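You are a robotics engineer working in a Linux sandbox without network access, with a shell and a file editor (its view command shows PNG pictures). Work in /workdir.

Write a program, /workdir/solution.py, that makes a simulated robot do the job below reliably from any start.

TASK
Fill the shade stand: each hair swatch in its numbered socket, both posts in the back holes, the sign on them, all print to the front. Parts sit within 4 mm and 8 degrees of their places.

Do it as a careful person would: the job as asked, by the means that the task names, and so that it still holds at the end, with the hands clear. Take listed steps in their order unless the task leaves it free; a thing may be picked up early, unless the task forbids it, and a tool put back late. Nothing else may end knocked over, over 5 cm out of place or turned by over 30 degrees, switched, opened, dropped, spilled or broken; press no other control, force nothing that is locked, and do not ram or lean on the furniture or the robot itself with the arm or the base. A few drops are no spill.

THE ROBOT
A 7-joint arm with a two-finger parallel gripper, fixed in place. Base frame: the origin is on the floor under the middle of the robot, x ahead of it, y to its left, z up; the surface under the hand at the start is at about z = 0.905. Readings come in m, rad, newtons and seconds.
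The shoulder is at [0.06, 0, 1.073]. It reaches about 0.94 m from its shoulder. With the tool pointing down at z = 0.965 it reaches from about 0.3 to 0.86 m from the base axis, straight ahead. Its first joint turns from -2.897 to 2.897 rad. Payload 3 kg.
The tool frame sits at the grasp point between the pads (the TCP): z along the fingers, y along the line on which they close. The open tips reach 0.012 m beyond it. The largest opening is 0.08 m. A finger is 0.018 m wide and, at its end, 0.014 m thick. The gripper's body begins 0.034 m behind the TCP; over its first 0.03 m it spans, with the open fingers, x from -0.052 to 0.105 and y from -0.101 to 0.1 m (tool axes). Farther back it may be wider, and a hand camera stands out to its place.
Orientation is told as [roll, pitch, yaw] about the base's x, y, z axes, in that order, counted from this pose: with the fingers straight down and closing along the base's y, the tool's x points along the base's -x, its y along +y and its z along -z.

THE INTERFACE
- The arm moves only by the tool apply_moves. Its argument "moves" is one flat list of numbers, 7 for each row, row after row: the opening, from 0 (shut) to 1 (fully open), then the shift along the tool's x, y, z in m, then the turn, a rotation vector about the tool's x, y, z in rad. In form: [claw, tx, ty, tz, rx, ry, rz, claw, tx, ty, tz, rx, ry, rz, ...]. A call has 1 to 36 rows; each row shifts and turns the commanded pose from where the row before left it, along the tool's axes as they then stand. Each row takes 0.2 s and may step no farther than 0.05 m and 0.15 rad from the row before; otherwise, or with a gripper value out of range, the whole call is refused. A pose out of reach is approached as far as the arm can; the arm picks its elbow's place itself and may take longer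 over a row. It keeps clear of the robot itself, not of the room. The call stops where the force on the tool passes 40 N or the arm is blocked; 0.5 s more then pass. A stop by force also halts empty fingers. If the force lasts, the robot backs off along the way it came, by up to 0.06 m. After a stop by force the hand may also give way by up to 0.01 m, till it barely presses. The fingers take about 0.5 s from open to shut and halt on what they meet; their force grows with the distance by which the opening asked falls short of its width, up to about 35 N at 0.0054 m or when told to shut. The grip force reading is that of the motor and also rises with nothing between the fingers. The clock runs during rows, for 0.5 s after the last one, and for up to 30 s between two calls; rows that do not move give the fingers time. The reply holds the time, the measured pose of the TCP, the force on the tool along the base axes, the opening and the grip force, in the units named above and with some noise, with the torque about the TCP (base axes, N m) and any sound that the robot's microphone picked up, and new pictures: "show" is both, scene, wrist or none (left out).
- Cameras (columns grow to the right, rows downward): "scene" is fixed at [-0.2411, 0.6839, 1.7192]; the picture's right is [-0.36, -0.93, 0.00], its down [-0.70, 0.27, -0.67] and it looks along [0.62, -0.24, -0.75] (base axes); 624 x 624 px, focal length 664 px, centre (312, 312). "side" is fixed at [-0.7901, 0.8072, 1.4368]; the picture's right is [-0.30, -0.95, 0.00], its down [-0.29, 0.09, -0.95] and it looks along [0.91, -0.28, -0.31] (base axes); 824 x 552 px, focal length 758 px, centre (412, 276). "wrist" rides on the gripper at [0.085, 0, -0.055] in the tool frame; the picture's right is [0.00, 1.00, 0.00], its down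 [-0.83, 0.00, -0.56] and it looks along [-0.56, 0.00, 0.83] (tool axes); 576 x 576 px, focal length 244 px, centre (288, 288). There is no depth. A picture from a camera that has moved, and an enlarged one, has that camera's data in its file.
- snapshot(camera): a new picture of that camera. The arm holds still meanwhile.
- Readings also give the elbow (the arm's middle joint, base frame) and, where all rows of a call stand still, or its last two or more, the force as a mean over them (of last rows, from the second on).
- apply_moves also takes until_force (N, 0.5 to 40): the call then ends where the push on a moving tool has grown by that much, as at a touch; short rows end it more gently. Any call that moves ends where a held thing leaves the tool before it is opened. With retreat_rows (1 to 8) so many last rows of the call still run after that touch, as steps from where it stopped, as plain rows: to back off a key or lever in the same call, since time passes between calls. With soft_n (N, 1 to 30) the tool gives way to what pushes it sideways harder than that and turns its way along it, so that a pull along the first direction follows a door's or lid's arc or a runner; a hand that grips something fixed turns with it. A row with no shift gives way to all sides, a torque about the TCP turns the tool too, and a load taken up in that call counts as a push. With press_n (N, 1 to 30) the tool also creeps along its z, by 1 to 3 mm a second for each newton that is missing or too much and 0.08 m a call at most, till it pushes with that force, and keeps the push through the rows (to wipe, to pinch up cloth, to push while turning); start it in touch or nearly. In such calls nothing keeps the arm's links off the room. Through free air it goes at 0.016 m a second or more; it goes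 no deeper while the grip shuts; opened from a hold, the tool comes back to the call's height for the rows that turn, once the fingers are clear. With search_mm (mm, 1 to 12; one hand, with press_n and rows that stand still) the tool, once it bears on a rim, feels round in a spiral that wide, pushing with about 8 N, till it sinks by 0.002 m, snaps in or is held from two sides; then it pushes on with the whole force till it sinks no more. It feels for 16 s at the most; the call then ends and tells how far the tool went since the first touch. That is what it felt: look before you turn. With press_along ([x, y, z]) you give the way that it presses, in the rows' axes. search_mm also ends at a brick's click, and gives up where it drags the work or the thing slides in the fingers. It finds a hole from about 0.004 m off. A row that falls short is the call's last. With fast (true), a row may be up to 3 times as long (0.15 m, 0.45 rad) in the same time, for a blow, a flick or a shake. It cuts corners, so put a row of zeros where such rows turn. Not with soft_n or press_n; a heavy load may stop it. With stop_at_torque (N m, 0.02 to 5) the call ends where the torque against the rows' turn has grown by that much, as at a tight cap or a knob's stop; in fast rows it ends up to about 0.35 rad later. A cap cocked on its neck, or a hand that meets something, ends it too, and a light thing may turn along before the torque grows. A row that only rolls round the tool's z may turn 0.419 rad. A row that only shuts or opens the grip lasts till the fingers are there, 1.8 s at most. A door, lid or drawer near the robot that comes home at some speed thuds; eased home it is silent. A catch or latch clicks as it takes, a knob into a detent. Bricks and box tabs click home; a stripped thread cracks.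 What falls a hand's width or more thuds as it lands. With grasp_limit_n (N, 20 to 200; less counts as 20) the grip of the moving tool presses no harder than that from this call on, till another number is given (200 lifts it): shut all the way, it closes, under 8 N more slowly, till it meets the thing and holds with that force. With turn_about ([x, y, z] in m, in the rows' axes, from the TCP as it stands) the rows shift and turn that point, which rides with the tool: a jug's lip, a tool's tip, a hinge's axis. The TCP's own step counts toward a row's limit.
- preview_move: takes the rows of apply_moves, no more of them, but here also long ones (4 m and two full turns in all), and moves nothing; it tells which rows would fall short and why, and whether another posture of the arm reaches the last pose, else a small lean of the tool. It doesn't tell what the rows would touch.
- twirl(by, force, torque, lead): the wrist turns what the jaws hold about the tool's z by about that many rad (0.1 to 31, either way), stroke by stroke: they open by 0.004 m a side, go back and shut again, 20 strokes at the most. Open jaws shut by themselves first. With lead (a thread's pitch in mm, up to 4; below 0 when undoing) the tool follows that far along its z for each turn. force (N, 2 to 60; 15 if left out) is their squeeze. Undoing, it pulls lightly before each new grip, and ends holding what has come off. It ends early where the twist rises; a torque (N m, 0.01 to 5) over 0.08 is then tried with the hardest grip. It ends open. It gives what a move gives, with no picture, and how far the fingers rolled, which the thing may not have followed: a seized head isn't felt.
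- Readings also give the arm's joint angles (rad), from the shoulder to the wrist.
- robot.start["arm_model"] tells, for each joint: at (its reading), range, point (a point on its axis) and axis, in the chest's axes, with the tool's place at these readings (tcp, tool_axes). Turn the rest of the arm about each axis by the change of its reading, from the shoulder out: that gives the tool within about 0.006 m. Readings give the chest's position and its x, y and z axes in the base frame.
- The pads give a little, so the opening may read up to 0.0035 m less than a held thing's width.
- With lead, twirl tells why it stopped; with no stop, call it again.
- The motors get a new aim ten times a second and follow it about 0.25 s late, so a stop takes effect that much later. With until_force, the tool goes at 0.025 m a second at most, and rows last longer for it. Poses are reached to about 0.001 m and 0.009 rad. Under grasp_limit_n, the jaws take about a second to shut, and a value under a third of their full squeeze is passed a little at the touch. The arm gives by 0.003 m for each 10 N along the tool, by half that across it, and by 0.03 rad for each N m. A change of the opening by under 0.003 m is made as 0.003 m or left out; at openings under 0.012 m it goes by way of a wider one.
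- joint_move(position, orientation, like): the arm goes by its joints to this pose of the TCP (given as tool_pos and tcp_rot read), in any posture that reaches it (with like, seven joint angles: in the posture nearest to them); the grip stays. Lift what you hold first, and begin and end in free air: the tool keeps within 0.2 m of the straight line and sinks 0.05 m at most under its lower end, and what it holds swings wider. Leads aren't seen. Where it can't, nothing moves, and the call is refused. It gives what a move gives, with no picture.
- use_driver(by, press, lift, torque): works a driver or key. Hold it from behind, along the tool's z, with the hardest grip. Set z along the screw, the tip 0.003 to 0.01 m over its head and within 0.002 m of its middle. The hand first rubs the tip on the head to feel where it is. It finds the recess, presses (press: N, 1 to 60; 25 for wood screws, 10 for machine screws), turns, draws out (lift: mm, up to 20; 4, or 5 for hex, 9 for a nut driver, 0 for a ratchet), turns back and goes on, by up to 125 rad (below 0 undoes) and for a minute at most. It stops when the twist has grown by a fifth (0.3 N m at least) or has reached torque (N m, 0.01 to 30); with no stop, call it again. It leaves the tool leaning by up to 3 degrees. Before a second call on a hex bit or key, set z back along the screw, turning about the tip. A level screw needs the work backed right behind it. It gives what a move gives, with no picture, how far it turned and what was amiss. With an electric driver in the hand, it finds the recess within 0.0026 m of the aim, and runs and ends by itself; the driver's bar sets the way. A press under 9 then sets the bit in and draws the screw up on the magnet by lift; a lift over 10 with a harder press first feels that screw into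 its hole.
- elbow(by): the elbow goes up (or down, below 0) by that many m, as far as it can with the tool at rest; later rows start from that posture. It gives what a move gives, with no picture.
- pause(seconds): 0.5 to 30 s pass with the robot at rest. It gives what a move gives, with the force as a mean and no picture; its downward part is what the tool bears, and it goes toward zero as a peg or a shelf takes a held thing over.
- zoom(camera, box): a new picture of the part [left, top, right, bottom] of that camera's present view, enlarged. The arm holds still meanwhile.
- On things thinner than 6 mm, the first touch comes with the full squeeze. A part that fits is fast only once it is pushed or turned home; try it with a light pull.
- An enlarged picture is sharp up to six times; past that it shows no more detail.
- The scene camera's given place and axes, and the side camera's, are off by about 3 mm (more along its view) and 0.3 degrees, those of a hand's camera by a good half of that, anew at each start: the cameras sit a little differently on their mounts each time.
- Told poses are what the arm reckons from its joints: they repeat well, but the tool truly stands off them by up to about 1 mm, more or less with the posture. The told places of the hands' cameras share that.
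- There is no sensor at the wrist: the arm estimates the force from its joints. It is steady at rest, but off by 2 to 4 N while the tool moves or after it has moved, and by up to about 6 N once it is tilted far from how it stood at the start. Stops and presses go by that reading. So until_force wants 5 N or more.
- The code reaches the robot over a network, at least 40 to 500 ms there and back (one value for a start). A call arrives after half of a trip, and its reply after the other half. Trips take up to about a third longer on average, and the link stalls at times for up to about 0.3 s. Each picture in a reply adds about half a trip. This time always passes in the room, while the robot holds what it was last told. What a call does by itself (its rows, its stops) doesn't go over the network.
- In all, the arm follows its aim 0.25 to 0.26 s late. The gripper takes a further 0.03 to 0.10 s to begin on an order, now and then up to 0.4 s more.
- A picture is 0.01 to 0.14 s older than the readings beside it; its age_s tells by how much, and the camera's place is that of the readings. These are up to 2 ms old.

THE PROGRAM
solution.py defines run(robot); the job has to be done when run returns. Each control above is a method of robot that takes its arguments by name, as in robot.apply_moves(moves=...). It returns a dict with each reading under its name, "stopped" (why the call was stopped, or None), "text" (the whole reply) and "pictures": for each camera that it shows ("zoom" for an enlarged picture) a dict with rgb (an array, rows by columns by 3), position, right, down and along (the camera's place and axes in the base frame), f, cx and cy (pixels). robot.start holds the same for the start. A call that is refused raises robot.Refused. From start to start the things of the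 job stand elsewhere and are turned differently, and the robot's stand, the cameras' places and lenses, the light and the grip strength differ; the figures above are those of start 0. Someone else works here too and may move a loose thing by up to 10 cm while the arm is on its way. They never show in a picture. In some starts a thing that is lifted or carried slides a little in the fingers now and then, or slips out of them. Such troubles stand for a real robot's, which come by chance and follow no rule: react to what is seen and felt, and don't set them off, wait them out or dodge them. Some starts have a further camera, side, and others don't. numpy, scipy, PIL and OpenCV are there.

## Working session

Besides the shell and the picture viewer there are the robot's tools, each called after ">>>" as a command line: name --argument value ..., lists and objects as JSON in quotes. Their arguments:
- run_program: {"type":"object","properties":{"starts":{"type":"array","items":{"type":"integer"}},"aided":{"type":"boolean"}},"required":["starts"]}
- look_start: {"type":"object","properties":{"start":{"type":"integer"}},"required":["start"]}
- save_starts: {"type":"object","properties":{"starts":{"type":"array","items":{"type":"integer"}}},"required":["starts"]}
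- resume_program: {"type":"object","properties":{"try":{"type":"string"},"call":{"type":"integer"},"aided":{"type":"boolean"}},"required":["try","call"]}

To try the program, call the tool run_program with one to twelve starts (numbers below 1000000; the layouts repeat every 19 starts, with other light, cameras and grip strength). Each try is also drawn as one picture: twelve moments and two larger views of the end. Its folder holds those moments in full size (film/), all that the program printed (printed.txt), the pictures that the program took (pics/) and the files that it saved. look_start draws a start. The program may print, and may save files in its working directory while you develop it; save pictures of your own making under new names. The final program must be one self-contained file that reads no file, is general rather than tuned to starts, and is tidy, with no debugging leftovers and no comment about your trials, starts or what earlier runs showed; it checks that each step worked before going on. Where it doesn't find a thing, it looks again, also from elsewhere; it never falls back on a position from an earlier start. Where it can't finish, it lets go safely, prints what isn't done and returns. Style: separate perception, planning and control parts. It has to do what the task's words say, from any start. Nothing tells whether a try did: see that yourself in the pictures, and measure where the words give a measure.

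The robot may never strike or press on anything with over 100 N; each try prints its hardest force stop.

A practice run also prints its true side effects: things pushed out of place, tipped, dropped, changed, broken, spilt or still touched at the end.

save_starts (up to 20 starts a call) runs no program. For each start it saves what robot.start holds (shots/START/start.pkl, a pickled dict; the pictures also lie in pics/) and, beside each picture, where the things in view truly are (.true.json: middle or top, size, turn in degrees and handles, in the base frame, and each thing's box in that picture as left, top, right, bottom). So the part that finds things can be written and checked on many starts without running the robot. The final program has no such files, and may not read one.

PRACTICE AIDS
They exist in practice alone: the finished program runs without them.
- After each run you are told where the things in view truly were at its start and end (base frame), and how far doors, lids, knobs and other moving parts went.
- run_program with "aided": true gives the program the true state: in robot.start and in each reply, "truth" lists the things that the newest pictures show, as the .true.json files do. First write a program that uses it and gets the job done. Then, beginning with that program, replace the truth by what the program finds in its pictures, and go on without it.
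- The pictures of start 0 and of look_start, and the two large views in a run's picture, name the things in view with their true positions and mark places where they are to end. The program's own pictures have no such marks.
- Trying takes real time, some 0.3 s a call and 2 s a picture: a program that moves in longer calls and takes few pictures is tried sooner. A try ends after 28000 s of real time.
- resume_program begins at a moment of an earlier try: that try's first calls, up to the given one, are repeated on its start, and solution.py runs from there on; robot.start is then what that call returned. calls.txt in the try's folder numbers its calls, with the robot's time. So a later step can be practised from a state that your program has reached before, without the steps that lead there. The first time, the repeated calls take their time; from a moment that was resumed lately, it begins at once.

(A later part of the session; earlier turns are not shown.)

View /workdir/v/wrists.png

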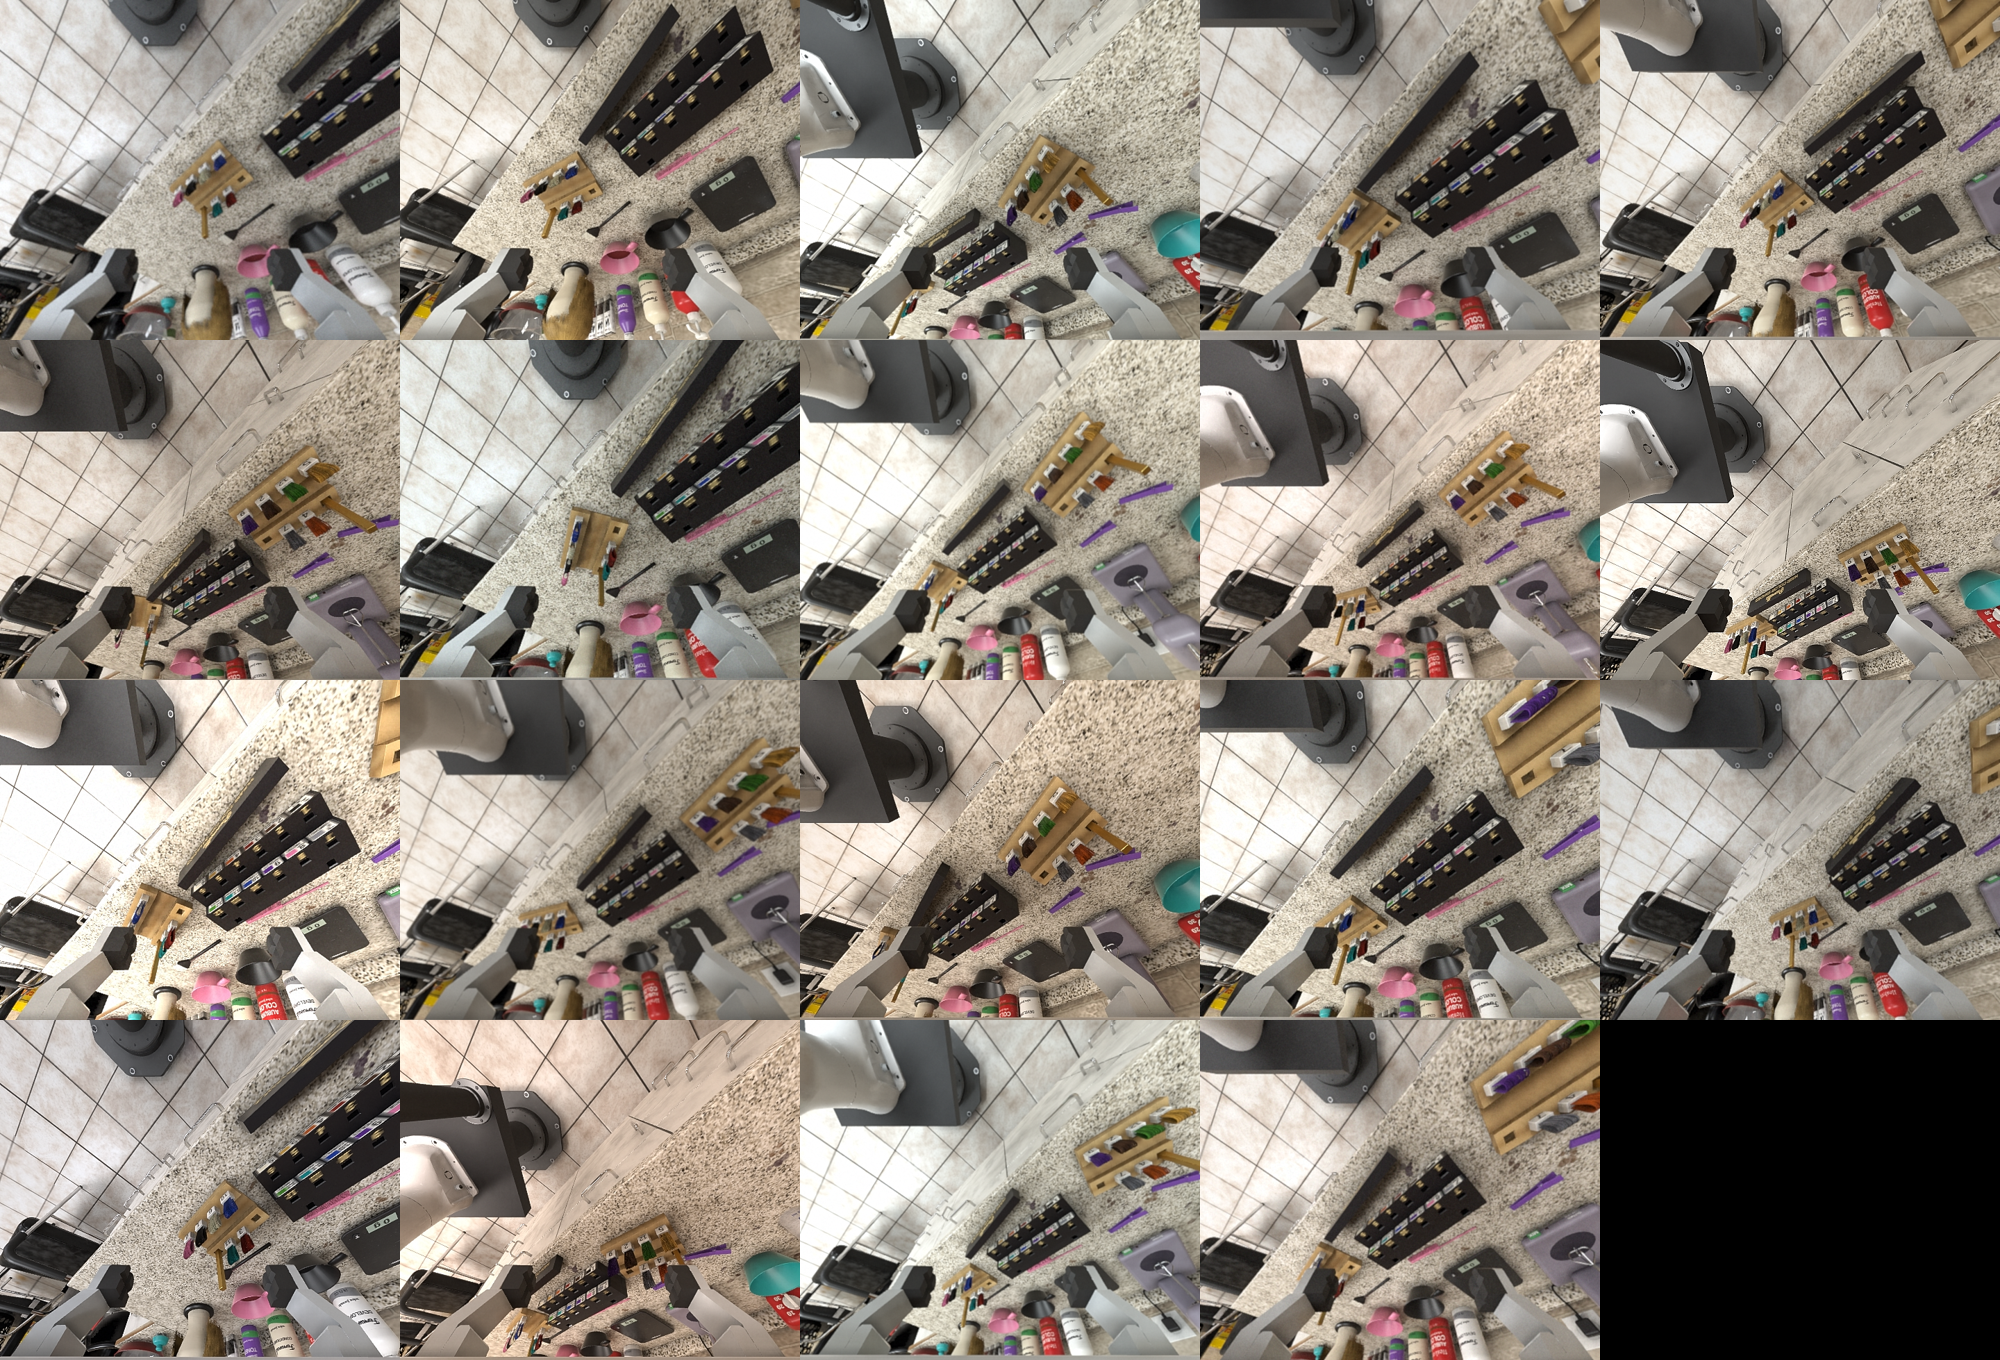

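View /workdir/runs/002_start6/pics/000_scene.png

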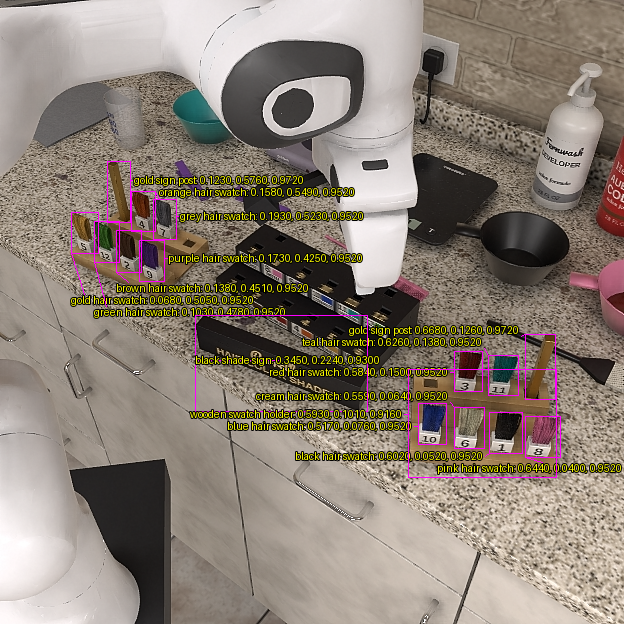

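```bash
cd /workdir; python3 -c "
import pickle,json,glob,numpy as np
for s in (1,3,6):
    T={}
    for f in glob.glob(f'shots/{s}/pics/*.true.json'):
        for t in json.load(open(f))['things']:
            T[(t['name'],tuple(t.get('centre',t.get('top'))))]=t
    print('==',s)
    for k,t in T.items(): print({a:b for a,b in t.items() if a!='box'})
"; ls runs/* runs/*/*
```

```text
== 1
{'name': 'black hair swatch', 'centre': [0.613, 0.081, 0.952], 'size': [0.026, 0.016, 0.082], 'yaw': -61.0, 'tilt': 0, 'foot_top_z': [0.911, 0.993]}
{'name': 'brown hair swatch', 'centre': [0.174, 0.519, 0.952], 'size': [0.026, 0.016, 0.082], 'yaw': -46.0, 'tilt': 0, 'foot_top_z': [0.911, 0.993]}
{'name': 'red hair swatch', 'centre': [0.67, 0.163, 0.952], 'size': [0.026, 0.016, 0.082], 'yaw': -61.0, 'tilt': 0, 'foot_top_z': [0.911, 0.992]}
{'name': 'orange hair swatch', 'centre': [0.208, 0.613, 0.952], 'size': [0.026, 0.016, 0.082], 'yaw': -46.0, 'tilt': 0, 'foot_top_z': [0.911, 0.992]}
{'name': 'gold hair swatch', 'centre': [0.113, 0.582, 0.952], 'size': [0.026, 0.016, 0.082], 'yaw': -46.0, 'tilt': 0, 'foot_top_z': [0.911, 0.993]}
{'name': 'cream hair swatch', 'centre': [0.592, 0.12, 0.952], 'size': [0.026, 0.016, 0.082], 'yaw': -61.0, 'tilt': 0, 'foot_top_z': [0.911, 0.993]}
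{'name': 'grey hair swatch', 'centre': [0.239, 0.581, 0.952], 'size': [0.026, 0.016, 0.082], 'yaw': -46.0, 'tilt': 0, 'foot_top_z': [0.911, 0.992]}
{'name': 'pink hair swatch', 'centre': [0.634, 0.043, 0.952], 'size': [0.026, 0.016, 0.082], 'yaw': -61.0, 'tilt': 0, 'foot_top_z': [0.911, 0.993]}
{'name': 'purple hair swatch', 'centre': [0.205, 0.487, 0.952], 'size': [0.026, 0.016, 0.082], 'yaw': -46.0, 'tilt': 0, 'foot_top_z': [0.911, 0.993]}
{'name': 'blue hair swatch', 'centre': [0.57, 0.158, 0.952], 'size': [0.026, 0.016, 0.082], 'yaw': -61.0, 'tilt': 0, 'foot_top_z': [0.911, 0.993]}
{'name': 'teal hair swatch', 'centre': [0.692, 0.125, 0.952], 'size': [0.026, 0.016, 0.082], 'yaw': -61.0, 'tilt': 0, 'foot_top_z': [0.911, 0.992]}
{'name': 'green hair swatch', 'centre': [0.143, 0.551, 0.952], 'size': [0.026, 0.016, 0.082], 'yaw': -46.0, 'tilt': 0, 'foot_top_z': [0.911, 0.993]}
{'name': 'gold sign post', 'centre': [0.178, 0.645, 0.972], 'size': [0.012, 0.012, 0.125], 'yaw': -46.0, 'tilt': 0, 'foot_top_z': [0.91, 1.035]}
{'name': 'gold sign post', 'centre': [0.713, 0.086, 0.972], 'size': [0.012, 0.012, 0.125], 'yaw': -61.0, 'tilt': 0, 'foot_top_z': [0.91, 1.035]}
{'name': 'black shade sign', 'centre': [0.411, 0.259, 0.93], 'size': [0.25, 0.022, 0.05], 'yaw': -38.0, 'tilt': 0, 'foot_top_z': [0.905, 0.955]}
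{'name': 'black shade stand', 'centre': [0.445, 0.374, 0.935], 'size': [0.286, 0.118, 0.06], 'yaw': -45.0, 'tilt': 0, 'foot_top_z': [0.905, 0.965]}
== 3
{'name': 'black hair swatch', 'centre': [0.554, 0.197, 0.952], 'size': [0.026, 0.016, 0.082], 'yaw': -40.0, 'tilt': 0, 'foot_top_z': [0.911, 0.993]}
{'name': 'brown hair swatch', 'centre': [0.152, 0.583, 0.952], 'size': [0.026, 0.016, 0.082], 'yaw': -38.0, 'tilt': 0, 'foot_top_z': [0.911, 0.993]}
{'name': 'red hair swatch', 'centre': [0.577, 0.294, 0.952], 'size': [0.026, 0.016, 0.082], 'yaw': -40.0, 'tilt': 0, 'foot_top_z': [0.911, 0.992]}
{'name': 'orange hair swatch', 'centre': [0.172, 0.681, 0.952], 'size': [0.026, 0.016, 0.082], 'yaw': -38.0, 'tilt': 0, 'foot_top_z': [0.911, 0.992]}
{'name': 'gold hair swatch', 'centre': [0.082, 0.637, 0.952], 'size': [0.026, 0.016, 0.082], 'yaw': -38.0, 'tilt': 0, 'foot_top_z': [0.911, 0.993]}
{'name': 'cream hair swatch', 'centre': [0.52, 0.225, 0.952], 'size': [0.026, 0.016, 0.082], 'yaw': -40.0, 'tilt': 0, 'foot_top_z': [0.911, 0.993]}
{'name': 'grey hair swatch', 'centre': [0.207, 0.654, 0.952], 'size': [0.026, 0.016, 0.082], 'yaw': -38.0, 'tilt': 0, 'foot_top_z': [0.911, 0.992]}
{'name': 'pink hair swatch', 'centre': [0.587, 0.169, 0.952], 'size': [0.026, 0.016, 0.082], 'yaw': -40.0, 'tilt': 0, 'foot_top_z': [0.911, 0.993]}
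{'name': 'purple hair swatch', 'centre': [0.186, 0.556, 0.952], 'size': [0.026, 0.016, 0.082], 'yaw': -38.0, 'tilt': 0, 'foot_top_z': [0.911, 0.993]}
{'name': 'blue hair swatch', 'centre': [0.486, 0.253, 0.952], 'size': [0.026, 0.016, 0.082], 'yaw': -40.0, 'tilt': 0, 'foot_top_z': [0.911, 0.993]}
{'name': 'teal hair swatch', 'centre': [0.611, 0.266, 0.952], 'size': [0.026, 0.016, 0.082], 'yaw': -40.0, 'tilt': 0, 'foot_top_z': [0.911, 0.992]}
{'name': 'green hair swatch', 'centre': [0.117, 0.61, 0.952], 'size': [0.026, 0.016, 0.082], 'yaw': -38.0, 'tilt': 0, 'foot_top_z': [0.911, 0.993]}
{'name': 'gold sign post', 'centre': [0.138, 0.708, 0.972], 'size': [0.012, 0.012, 0.125], 'yaw': -38.0, 'tilt': 0, 'foot_top_z': [0.91, 1.035]}
{'name': 'gold sign post', 'centre': [0.645, 0.238, 0.972], 'size': [0.012, 0.012, 0.125], 'yaw': -40.0, 'tilt': 0, 'foot_top_z': [0.91, 1.035]}
{'name': 'black shade sign', 'centre': [0.34, 0.359, 0.93], 'size': [0.25, 0.022, 0.05], 'yaw': -41.0, 'tilt': 0, 'foot_top_z': [0.905, 0.955]}
{'name': 'black shade stand', 'centre': [0.409, 0.48, 0.935], 'size': [0.286, 0.118, 0.06], 'yaw': -45.0, 'tilt': 0, 'foot_top_z': [0.905, 0.965]}
== 6
{'name': 'black hair swatch', 'centre': [0.602, 0.052, 0.952], 'size': [0.026, 0.016, 0.082], 'yaw': -16.0, 'tilt': 0, 'foot_top_z': [0.911, 0.993]}
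{'name': 'brown hair swatch', 'centre': [0.138, 0.451, 0.952], 'size': [0.026, 0.016, 0.082], 'yaw': -37.0, 'tilt': 0, 'foot_top_z': [0.911, 0.993]}
{'name': 'red hair swatch', 'centre': [0.584, 0.15, 0.952], 'size': [0.026, 0.016, 0.082], 'yaw': -16.0, 'tilt': 0, 'foot_top_z': [0.911, 0.992]}
{'name': 'orange hair swatch', 'centre': [0.158, 0.549, 0.952], 'size': [0.026, 0.016, 0.082], 'yaw': -37.0, 'tilt': 0, 'foot_top_z': [0.911, 0.992]}
{'name': 'gold hair swatch', 'centre': [0.068, 0.505, 0.952], 'size': [0.026, 0.016, 0.082], 'yaw': -37.0, 'tilt': 0, 'foot_top_z': [0.911, 0.993]}
{'name': 'cream hair swatch', 'centre': [0.559, 0.064, 0.952], 'size': [0.026, 0.016, 0.082], 'yaw': -16.0, 'tilt': 0, 'foot_top_z': [0.911, 0.993]}
{'name': 'grey hair swatch', 'centre': [0.193, 0.523, 0.952], 'size': [0.026, 0.016, 0.082], 'yaw': -37.0, 'tilt': 0, 'foot_top_z': [0.911, 0.992]}
{'name': 'pink hair swatch', 'centre': [0.644, 0.04, 0.952], 'size': [0.026, 0.016, 0.082], 'yaw': -16.0, 'tilt': 0, 'foot_top_z': [0.911, 0.993]}
{'name': 'purple hair swatch', 'centre': [0.173, 0.425, 0.952], 'size': [0.026, 0.016, 0.082], 'yaw': -37.0, 'tilt': 0, 'foot_top_z': [0.911, 0.993]}
{'name': 'blue hair swatch', 'centre': [0.517, 0.076, 0.952], 'size': [0.026, 0.016, 0.082], 'yaw': -16.0, 'tilt': 0, 'foot_top_z': [0.911, 0.993]}
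{'name': 'teal hair swatch', 'centre': [0.626, 0.138, 0.952], 'size': [0.026, 0.016, 0.082], 'yaw': -16.0, 'tilt': 0, 'foot_top_z': [0.911, 0.992]}
{'name': 'green hair swatch', 'centre': [0.103, 0.478, 0.952], 'size': [0.026, 0.016, 0.082], 'yaw': -37.0, 'tilt': 0, 'foot_top_z': [0.911, 0.993]}
{'name': 'gold sign post', 'centre': [0.123, 0.576, 0.972], 'size': [0.012, 0.012, 0.125], 'yaw': -37.0, 'tilt': 0, 'foot_top_z': [0.91, 1.035]}
{'name': 'gold sign post', 'centre': [0.668, 0.126, 0.972], 'size': [0.012, 0.012, 0.125], 'yaw': -16.0, 'tilt': 0, 'foot_top_z': [0.91, 1.035]}
{'name': 'black shade sign', 'centre': [0.345, 0.224, 0.93], 'size': [0.25, 0.022, 0.05], 'yaw': -34.0, 'tilt': 0, 'foot_top_z': [0.905, 0.955]}
{'name': 'wooden swatch holder', 'centre': [0.593, 0.101, 0.916], 'size': [0.176, 0.132, 0.022], 'yaw': -16.0, 'tilt': 0, 'foot_top_z': [0.905, 0.927]}
runs/002_start6:
pics

runs/002_start6/pics:
000_scene.json
000_scene.png
000_side.json
000_side.png
000_wrist.json
000_wrist.png
```

```bash
cd /workdir; mkdir -p dev; cat > dev/base.py <<'EOF'
import numpy as np, pickle, json, time
from scipy.spatial.transform import Rotation as Rot
from PIL import Image
R0=np.diag([-1.,1,-1])
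def rot(rpy): return Rot.from_euler('xyz',rpy).as_matrix()@R0
def Rz(a): return Rot.from_euler('z',a).as_matrix()
class Arm:
    def __init__(s,robot):
        s.r=robot; s.last=robot.start; s.claw=min(1,s.last['width']/0.08); s.n=0
    def pose(s): return np.array(s.last['tool_pos']),rot(s.last['tcp_rot'])
    def rows(s,p,R,p1,R1,claw,step=0.045,ang=0.14):
        rv=Rot.from_matrix(R.T@R1).as_rotvec()
        n=max(1,int(np.ceil(max(np.linalg.norm(p1-p)/step,np.linalg.norm(rv)/ang))))
        out=[];Rc=R.copy()
        for i in range(n):
            out.append([claw,*(Rc.T@(p1-p)/n),*(rv/n)]); Rc=Rc@Rot.from_rotvec(rv/n).as_matrix()
        return out
    def go(s,p1,R1,claw=None,step=0.045,still=0,**kw):
        if claw is not None: s.claw=claw
        p,R=s.pose(); rows=s.rows(p,R,np.array(p1,float),R1,s.claw,step)+[[s.claw,0,0,0,0,0,0]]*still
        while rows:
            s.last=s.r.apply_moves(moves=[float(x) for r in rows[:36] for x in r],**kw); rows=rows[36:]
            if s.last['stopped']: break
        p,R=s.pose()
        print('go t',s.last['time'],'err',np.round((p-p1)*1000,1),np.round(Rot.from_matrix(R1.T@R).as_rotvec(),4),'F',s.last['contact_force'],'w',s.last['width'],s.last['gripper_force'],s.last['stopped'])
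        return s.last
    def shot(s,name,cam='wrist',box=None):
        r=s.r.snapshot(camera=cam) if box is None else s.r.zoom(camera=cam,box=[int(b) for b in box])
        pic=list(r['pictures'].values())[0]
        pickle.dump({k:v for k,v in r.items()},open(name+'.pkl','wb'))
        return pic
def proj(pic,P):
    d=np.asarray(P)-pic['position']; z=d@pic['along']
    return np.stack([pic['cx']+pic['f']*(d@pic['right'])/z,pic['cy']+pic['f']*(d@pic['down'])/z],-1)
EOF
cat dev/base.py > solution.py; cat >> solution.py <<'EOF'
def run(robot):
    a=Arm(robot)
    T={t['name']:t for t in robot.start['truth']}
    print(robot.start.keys()); print(robot.start['truth'])
    c=np.array(T['black shade stand']['centre']); F=Rz(np.radians(-45)); R=rot([0,0,np.radians(45)])
    def at(u,v,z): return np.array([*(c+F@[u,v,0])[:2],z])
    a.go(at(0,-0.03,1.15),R); p=a.shot('top'); print(a.last['text'])
    a.shot('topz',box=[144,60,432,348])
    a.go(at(0,-0.06,1.03),R); p=a.shot('near')
    for i,u in enumerate((-0.09,0,0.09)):
        x,y=proj(p,at(u,0,0.95)); a.shot(f'nearz{i}',box=[x-80,y-80,x+80,y+80])
    for cam in ('scene','side'):
        p=a.shot(cam,cam); x,y=proj(p,a.pose()[0]+[0,0,0.04]); a.shot(cam+'z',cam,box=[x-100,y-100,x+100,y+100])
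    a.go(at(0,-0.03,1.12),R)
    h=np.array(T['cream hair swatch']['centre']); yaw=np.radians(T['cream hair swatch']['yaw']); Rh=rot([0,0,yaw+np.pi/2]); H=Rz(yaw)
    a.go(h+H@[0.022,0,0.17],Rh); a.shot('hold')
    a.go(h+H@[0.022,-0.05,0.09],Rh); p=a.shot('hold2')
    x,y=proj(p,h); a.shot('hold2z',box=[x-80,y-80,x+80,y+80])
    a.go(h+H@[0.0,-0.09,0.09],Rh)
    Rt=Rh@Rot.from_rotvec([0,-0.6,0]).as_matrix()
    a.go(h+H@[0.0,-0.08,0.02],Rt); p=a.shot('hold3')
    x,y=proj(p,h); a.shot('hold3z',box=[x-100,y-100,x+100,y+100])
    for cam in ('scene','side'):
        p=a.shot(cam+'2',cam); x,y=proj(p,h); a.shot(cam+'2z',cam,box=[x-70,y-70,x+70,y+70])
    a.go(h+H@[0.0,-0.09,0.19],Rh)
EOF
```

```text
(no output)
```

>>> run_program --starts '[3]' --aided true

```text
start 3: the program ran to its end; ended at 22 s after 27 calls; force stops 0; side effects: none; picture: runs/003_start3/film.png
truly, at the start (base frame, m): black hair swatch middle [0.554, 0.197, 0.952], turned -40.0 degrees; brown hair swatch middle [0.152, 0.583, 0.952], turned -38.0 degrees; red hair swatch middle [0.577, 0.294, 0.952], turned -40.0 degrees; orange hair swatch middle [0.172, 0.681, 0.952], turned -38.0 degrees; gold hair swatch middle [0.082, 0.637, 0.952], turned -38.0 degrees; cream hair swatch middle [0.52, 0.225, 0.952], turned -40.0 degrees; grey hair swatch middle [0.207, 0.654, 0.952], turned -38.0 degrees; pink hair swatch middle [0.587, 0.169, 0.952], turned -40.0 degrees; purple hair swatch middle [0.186, 0.556, 0.952], turned -38.0 degrees; blue hair swatch middle [0.486, 0.253, 0.952], turned -40.0 degrees; teal hair swatch middle [0.611, 0.266, 0.952], turned -40.0 degrees; green hair swatch middle [0.117, 0.61, 0.952], turned -38.0 degrees; gold sign post middle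 [0.138, 0.708, 0.972], turned -38.0 degrees; gold sign post middle [0.645, 0.238, 0.972], turned -40.0 degrees; black shade sign middle [0.34, 0.359, 0.93], turned -41.0 degrees; black shade stand middle [0.409, 0.48, 0.935], turned -45.0 degrees
truly, at the end (base frame, m): black hair swatch middle [0.554, 0.197, 0.952], turned -40.0 degrees; brown hair swatch middle [0.152, 0.583, 0.952], turned -38.0 degrees; red hair swatch middle [0.577, 0.294, 0.952], turned -40.0 degrees; orange hair swatch middle [0.172, 0.681, 0.952], turned -38.0 degrees; gold hair swatch middle [0.082, 0.637, 0.952], turned -38.0 degrees; cream hair swatch middle [0.52, 0.225, 0.952], turned -40.0 degrees; grey hair swatch middle [0.207, 0.654, 0.952], turned -38.0 degrees; pink hair swatch middle [0.587, 0.169, 0.952], turned -40.0 degrees; purple hair swatch middle [0.186, 0.556, 0.952], turned -38.0 degrees; blue hair swatch middle [0.486, 0.253, 0.952], turned -40.0 degrees; teal hair swatch middle [0.611, 0.266, 0.952], turned -40.0 degrees; green hair swatch middle [0.117, 0.61, 0.952], turned -38.0 degrees; gold sign post middle [0.138, 0.708, 0.972], turned -38.0 degrees; gold sign post middle [0.645, 0.238, 0.972], turned -40.0 degrees; black shade sign middle [0.34, 0.359, 0.93], turned -41.0 degrees; wooden swatch holder middle [0.565, 0.246, 0.916], turned -40.0 degrees
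'name': 'pink hair swatch', 'centre': [0.587, 0.169, 0.952], 'size': [0.026, 0.016, 0.082], 'yaw': -40.0, 'tilt': 0, 'foot_top_z': [0.911, 0.993]}, {'name': 'purple hair swatch', 'centre': [0.186, 0.556, 0.952], 'size': [0.026, 0.016, 0.082], 'yaw': -38.0, 'tilt': 0, 'foot_top_z': [0.911, 0.993]}, {'name': 'blue hair swatch', 'centre': [0.486, 0.253, 0.952], 'size': [0.026, 0.016, 0.082], 'yaw': -40.0, 'tilt': 0, 'foot_top_z': [0.911, 0.993]}, {'name': 'teal hair swatch', 'centre': [0.611, 0.266, 0.952], 'size': [0.026, 0.016, 0.082], 'yaw': -40.0, 'tilt': 0, 'foot_top_z': [0.911, 0.992]}, {'name': 'green hair swatch', 'centre': [0.117, 0.61, 0.952], 'size': [0.026, 0.016, 0.082], 'yaw': -38.0, 'tilt': 0, 'foot_top_z': [0.911, 0.993]}, {'name': 'gold sign post', 'centre': [0.138, 0.708, 0.972], 'size': [0.012, 0.012, 0.125], 'yaw': -38.0, 'tilt': 0, 'foot_top_z': [0.91, 1.035]}, {'name': 'gold sign post', 'centre': [0.645, 0.238, 0.972], 'size': [0.012, 0.012, 0.125], 'yaw': -40.0, 'tilt': 0, 'foot_top_z': [0.91, 1.035]}, {'name': 'black shade sign', 'centre': [0.34, 0.359, 0.93], 'size': [0.25, 0.022, 0.05], 'yaw': -41.0, 'tilt': 0, 'foot_top_z': [0.905, 0.955]}, {'name': 'black shade stand', 'centre': [0.409, 0.48, 0.935], 'size': [0.286, 0.118, 0.06], 'yaw': -45.0, 'tilt': 0, 'foot_top_z': [0.905, 0.965]}]
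go t 1.9 err [-0.4  0.5  0. ] [ 0.005  -0.     -0.0016] F [-0.3, 0.2, 0.6] w 0.0799 0.1 None
time: 1.9
tool_pos: [0.3874, 0.4593, 1.15]
tcp_rot: [-0.005, 0.0, 0.787]
contact_force: [-0.3, 0.2, 0.6]
torque: [-0.04, 0.01, 0.1]
width: 0.0799
gripper_force: 0.1
joint angles: [0.909, 0.007, 0.042, 1.855, -0.005, 1.279, 0.168]
elbow: [0.1091, 0.0692, 1.3881]
joints allow a turn about the tool's z of: [1.745, -3.665]
chest position: [-0.0001, -0.0001, 1.073]
chest axes: [[1.0, 0.0, 0.0], [0.0, 1.0, 0.0], [0.0, 0.0, 1.0]]
go t 4.2 err [-0.7 -0.2 -0.4] [-0.003  -0.005   0.0024] F [-0.2, 0.9, 0.3] w 0.0799 0.0 None
go t 9.4 err [ 1.1  0.4 -0.2] [-0.002   0.007   0.0014] F [-1.5, -0.4, -2.5] w 0.0799 0.1 None
go t 11.7 err [ 0.3  0.2 -0.2] [-0.007  -0.004  -0.0013] F [0.7, 1.0, 1.0] w 0.0799 0.1 None
go t 13.5 err [-0.  -0.8  0.2] [ 0.011  -0.002  -0.0023] F [0.2, -0.2, -0.4] w 0.0799 0.0 None
go t 15.6 err [0.3 0.2 0.4] [-0.007   0.003  -0.0003] F [0.7, -0.6, -0.2] w 0.0799 0.0 None
go t 17.4 err [ 0.2 -0.7 -0.2] [ 0.0051 -0.004  -0.0027] F [0.2, 0.8, 1.6] w 0.0799 0.0 None
go t 22.0 err [0.9 1.  0.8] [0.002  0.003  0.0037] F [0.6, 1.3, -2.0] w 0.0799 0.0 None
```

```bash
cd /workdir; ls runs/003_start3 runs/003_start3/pics; cat runs/003_start3/calls.txt | cut -c1-200; cat > dev/mont.py <<'EOF'
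import sys,pickle,numpy as np
from PIL import Image,ImageDraw
def load(f):
    if f.endswith('.pkl'):
        d=pickle.load(open(f,'rb')); return Image.fromarray(list(d['pictures'].values())[0]['rgb'])
    return Image.open(f).convert('RGB')
out,cols,size=sys.argv[1],int(sys.argv[2]),int(sys.argv[3]); fs=sys.argv[4:]
W=Image.new('RGB',(cols*size,size*((len(fs)+cols-1)//cols)))
for i,f in enumerate(fs):
    im=load(f); k=size/max(im.size); im=im.resize((int(im.size[0]*k),int(im.size[1]*k)),Image.LANCZOS)
    ImageDraw.Draw(im).text((3,3),f.split('/')[-1],fill=(255,255,0))
    W.paste(im,((i%cols)*size,(i//cols)*size))
W.save(out)
EOF
cd runs/003_start3; python3 ../../dev/mont.py ../../v/a.png 3 620 top.pkl topz.pkl near.pkl nearz0.pkl nearz1.pkl nearz2.pkl; python3 ../../dev/mont.py ../../v/b.png 3 620 scenez.pkl sidez.pkl hold.pkl hold2.pkl hold2z.pkl hold3z.pkl; python3 -c "
import pickle
d=pickle.load(open('nearz0.pkl','rb'));print({k:(v.shape if k=='rgb' else v) for k,v in d['pictures']['zoom'].items()}); print(d.keys()); print(d['text'])"
```

```text
runs/003_start3:
calls.txt
film
film.png
hold.pkl
hold2.pkl
hold2z.pkl
hold3.pkl
hold3z.pkl
near.pkl
nearz0.pkl
nearz1.pkl
nearz2.pkl
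pics
printed.txt
scene.pkl
scene2.pkl
scene2z.pkl
scenez.pkl
side.pkl
side2.pkl
side2z.pkl
sidez.pkl
solution.py
top.pkl
topz.pkl

runs/003_start3/pics:
000_scene.json
000_scene.png
000_side.json
000_side.png
000_wrist.json
000_wrist.png
002_wrist.json
002_wrist.png
003_zoom.json
003_zoom.png
005_wrist.json
005_wrist.png
006_zoom.json
006_zoom.png
007_zoom.json
007_zoom.png
009_zoom.json
009_zoom.png
010_scene.json
010_scene.png
011_zoom.json
011_zoom.png
012_side.json
012_side.png
013_zoom.json
013_zoom.png
017_wrist.json
017_wrist.png
019_wrist.json
019_wrist.png
020_zoom.json
020_zoom.png
024_wrist.json
024_wrist.png
025_zoom.json
025_zoom.png
026_scene.json
026_scene.png
027_zoom.json
027_zoom.png
028_side.json
028_side.png
029_zoom.json
029_zoom.png
1 1.9 s apply_moves
2 2.2 s snapshot
3 2.6 s zoom
4 4.2 s apply_moves
5 4.5 s snapshot
6 4.9 s zoom
7 5.5 s zoom
8 6.0 s zoom
9 6.5 s snapshot
10 6.9 s zoom
11 7.4 s snapshot
12 7.9 s zoom
13 9.4 s apply_moves
14 11.7 s apply_moves
15 11.9 s snapshot
16 13.5 s apply_moves
17 13.8 s snapshot
18 14.2 s zoom
19 15.6 s apply_moves
20 17.4 s apply_moves
21 17.7 s snapshot
22 18.2 s zoom
23 18.6 s snapshot
24 19.1 s zoom
25 19.5 s snapshot
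26 20.0 s zoom
27 22.0 s apply_moves
{'position': array([0.3063, 0.3775, 1.0833]), 'right': array([-0.7076,  0.7066,  0.0037]), 'down': array([0.5848, 0.5827, 0.5644]), 'along': array([ 0.3966,  0.4016, -0.8255]), 'f': 879.0, 'cx': -118.8, 'cy': 86.4, 'age_s': 0.024, 'rgb': (576, 576, 3)}
dict_keys(['stopped', 'text', '3.60 times; it has an f, cx and cy of its own', 'truth', 'pictures'])
3.60 times; it has an f, cx and cy of its own
```

View /workdir/v/a.png

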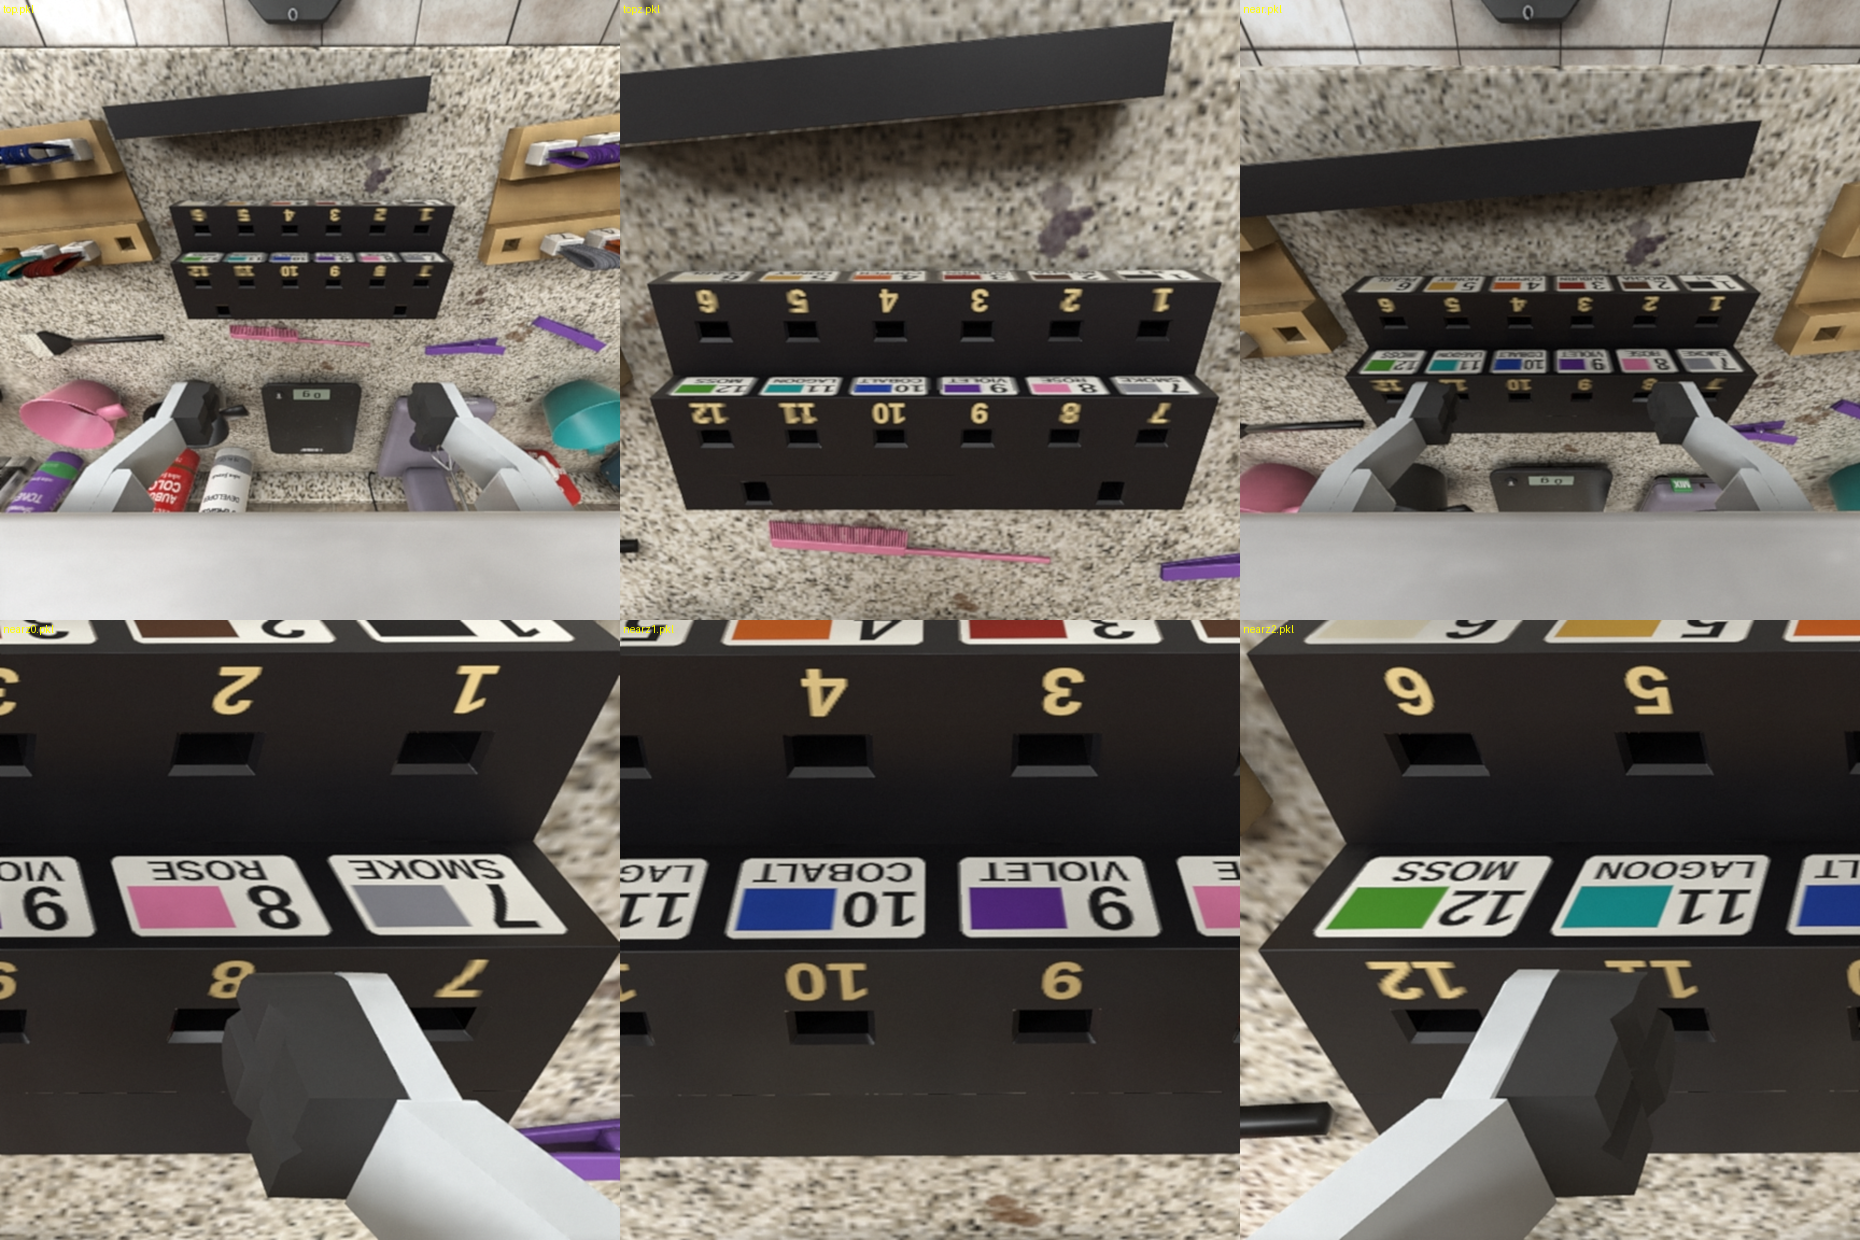

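View /workdir/v/b.png

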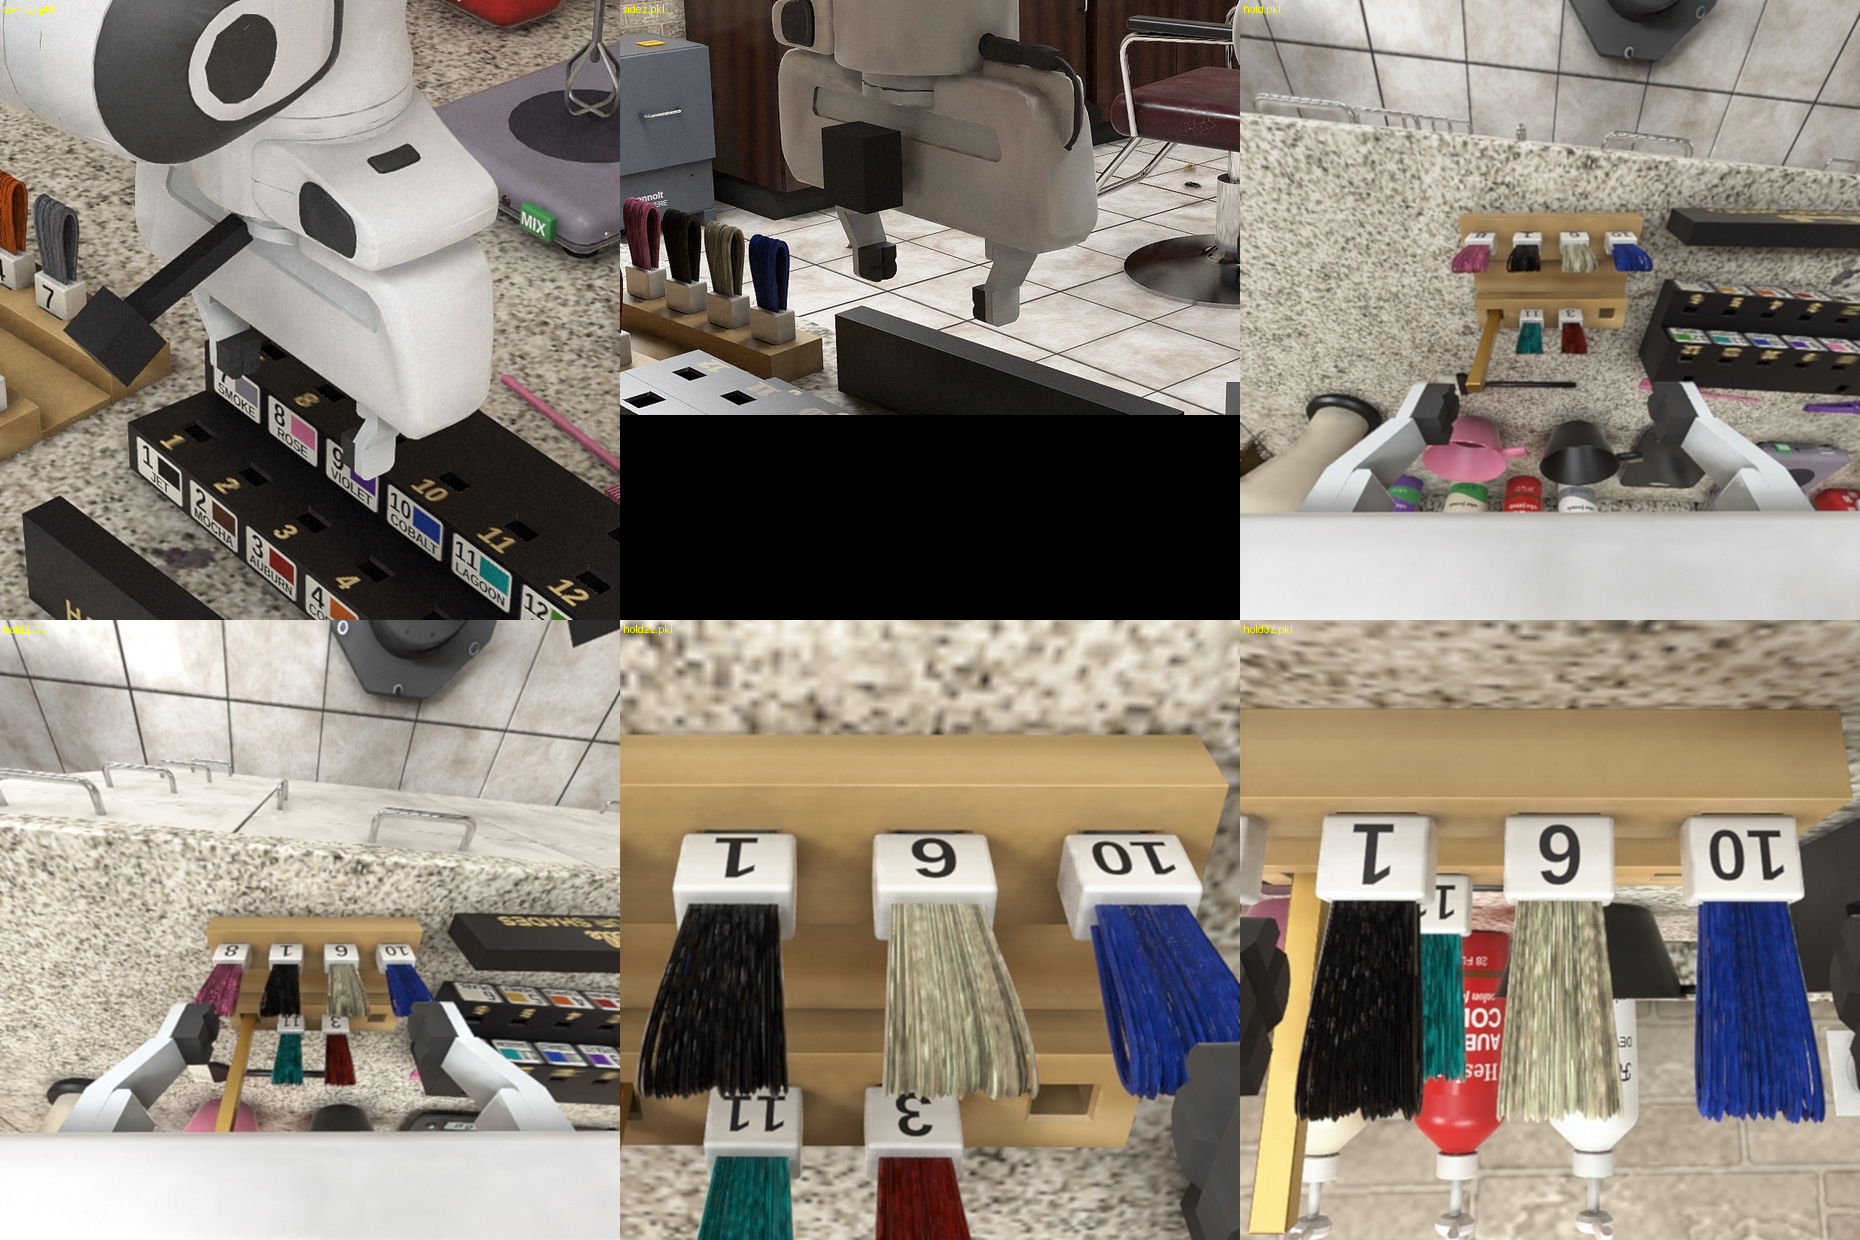

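```bash
cd /workdir; cat > dev/u.py <<'EOF'
import sys; sys.path.insert(0,'/workdir/dev')
from base import *
import cv2
def L(f):
    d=pickle.load(open(f,'rb')); return list(d['pictures'].values())[0]
def LP(png):
    d=json.load(open(png[:-4]+'.json')); d={k:(np.array(v) if isinstance(v,list) else v) for k,v in d.items()}
    d['rgb']=np.array(Image.open(png).convert('RGB')); return d
def ortho(pic,O,U,V,ur,vr,res,grid=10,gamma=1.0):
    us=np.arange(ur[0],ur[1],res); vs=np.arange(vr[1],vr[0],-res)
    P=np.array(O)+us[None,:,None]*np.array(U)/1000+vs[:,None,None]*np.array(V)/1000
    q=proj(pic,P).astype(np.float32)-0.5
    im=cv2.remap(pic['rgb'],q[...,0],q[...,1],cv2.INTER_CUBIC)
    im=(255*(im/255.)**gamma).astype(np.uint8)
    if grid:
        for u in np.arange(np.ceil(ur[0]/grid)*grid,ur[1],grid):
            x=int(round((u-ur[0])/res)); im[::4,min(x,im.shape[1]-1)]=(0,255,255); cv2.putText(im,f'{u:.0f}',(x+2,12),0,0.35,(255,255,0))
        for v in np.arange(np.ceil(vr[0]/grid)*grid,vr[1],grid):
            y=int(round((vr[1]-v)/res)); im[min(y,im.shape[0]-1),::4]=(0,255,255); cv2.putText(im,f'{v:.0f}',(2,y-2),0,0.35,(255,255,0))
    return im
def save(f,*ims,axis=0):
    o=1-axis; m=max(i.shape[o] for i in ims)
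    ims=[np.pad(i,[(0,m-i.shape[0]) if o==0 else (0,4),(0,m-i.shape[1]) if o==1 else (0,4),(0,0)]) for i in ims]
    Image.fromarray(np.concatenate(ims,axis)).save('/workdir/v/'+f)
def ray(pic,x,y):
    d=pic['along']+pic['right']*(x-pic['cx'])/pic['f']+pic['down']*(y-pic['cy'])/pic['f']; return d/np.linalg.norm(d)
EOF
cat > dev/m1.py <<'EOF'
from u import *
D='/workdir/runs/003_start3/'
c=np.array([0.409,0.48,0]); F=Rz(np.radians(-45)); U,V=F[:,0],F[:,1]; Z=np.array([0,0,1.])
p=L(D+'topz.pkl')
a=ortho(p,c+Z*0.965,U,V,(-150,150),(-25,70),0.16,gamma=0.6)
b=ortho(p,c+Z*0.935,U,V,(-150,150),(-70,0),0.16,gamma=0.6)
p=L(D+'nearz1.pkl')
d=np.concatenate([ortho(p,c+Z*0.935,U,V,(-45,45),(-70,0),0.1,gamma=0.6),ortho(p,c+Z*0.965,U,V,(-45,45),(-20,50),0.1,gamma=0.6)],1)
save('a.png',a,b,d)
h=np.array([0.52,0.225,0]); H=Rz(np.radians(-40)); U,V=H[:,0],H[:,1]
a=ortho(L(D+'hold3z.pkl'),h-V*0.008,U,Z,(-70,70),(900,1000),0.15)
b=ortho(L(D+'hold2z.pkl'),h+Z*0.927,U,V,(-70,70),(-30,110),0.15)
save('b.png',a,b,axis=1)
EOF
cd dev; python3 m1.py
```

```text
(no output)
```

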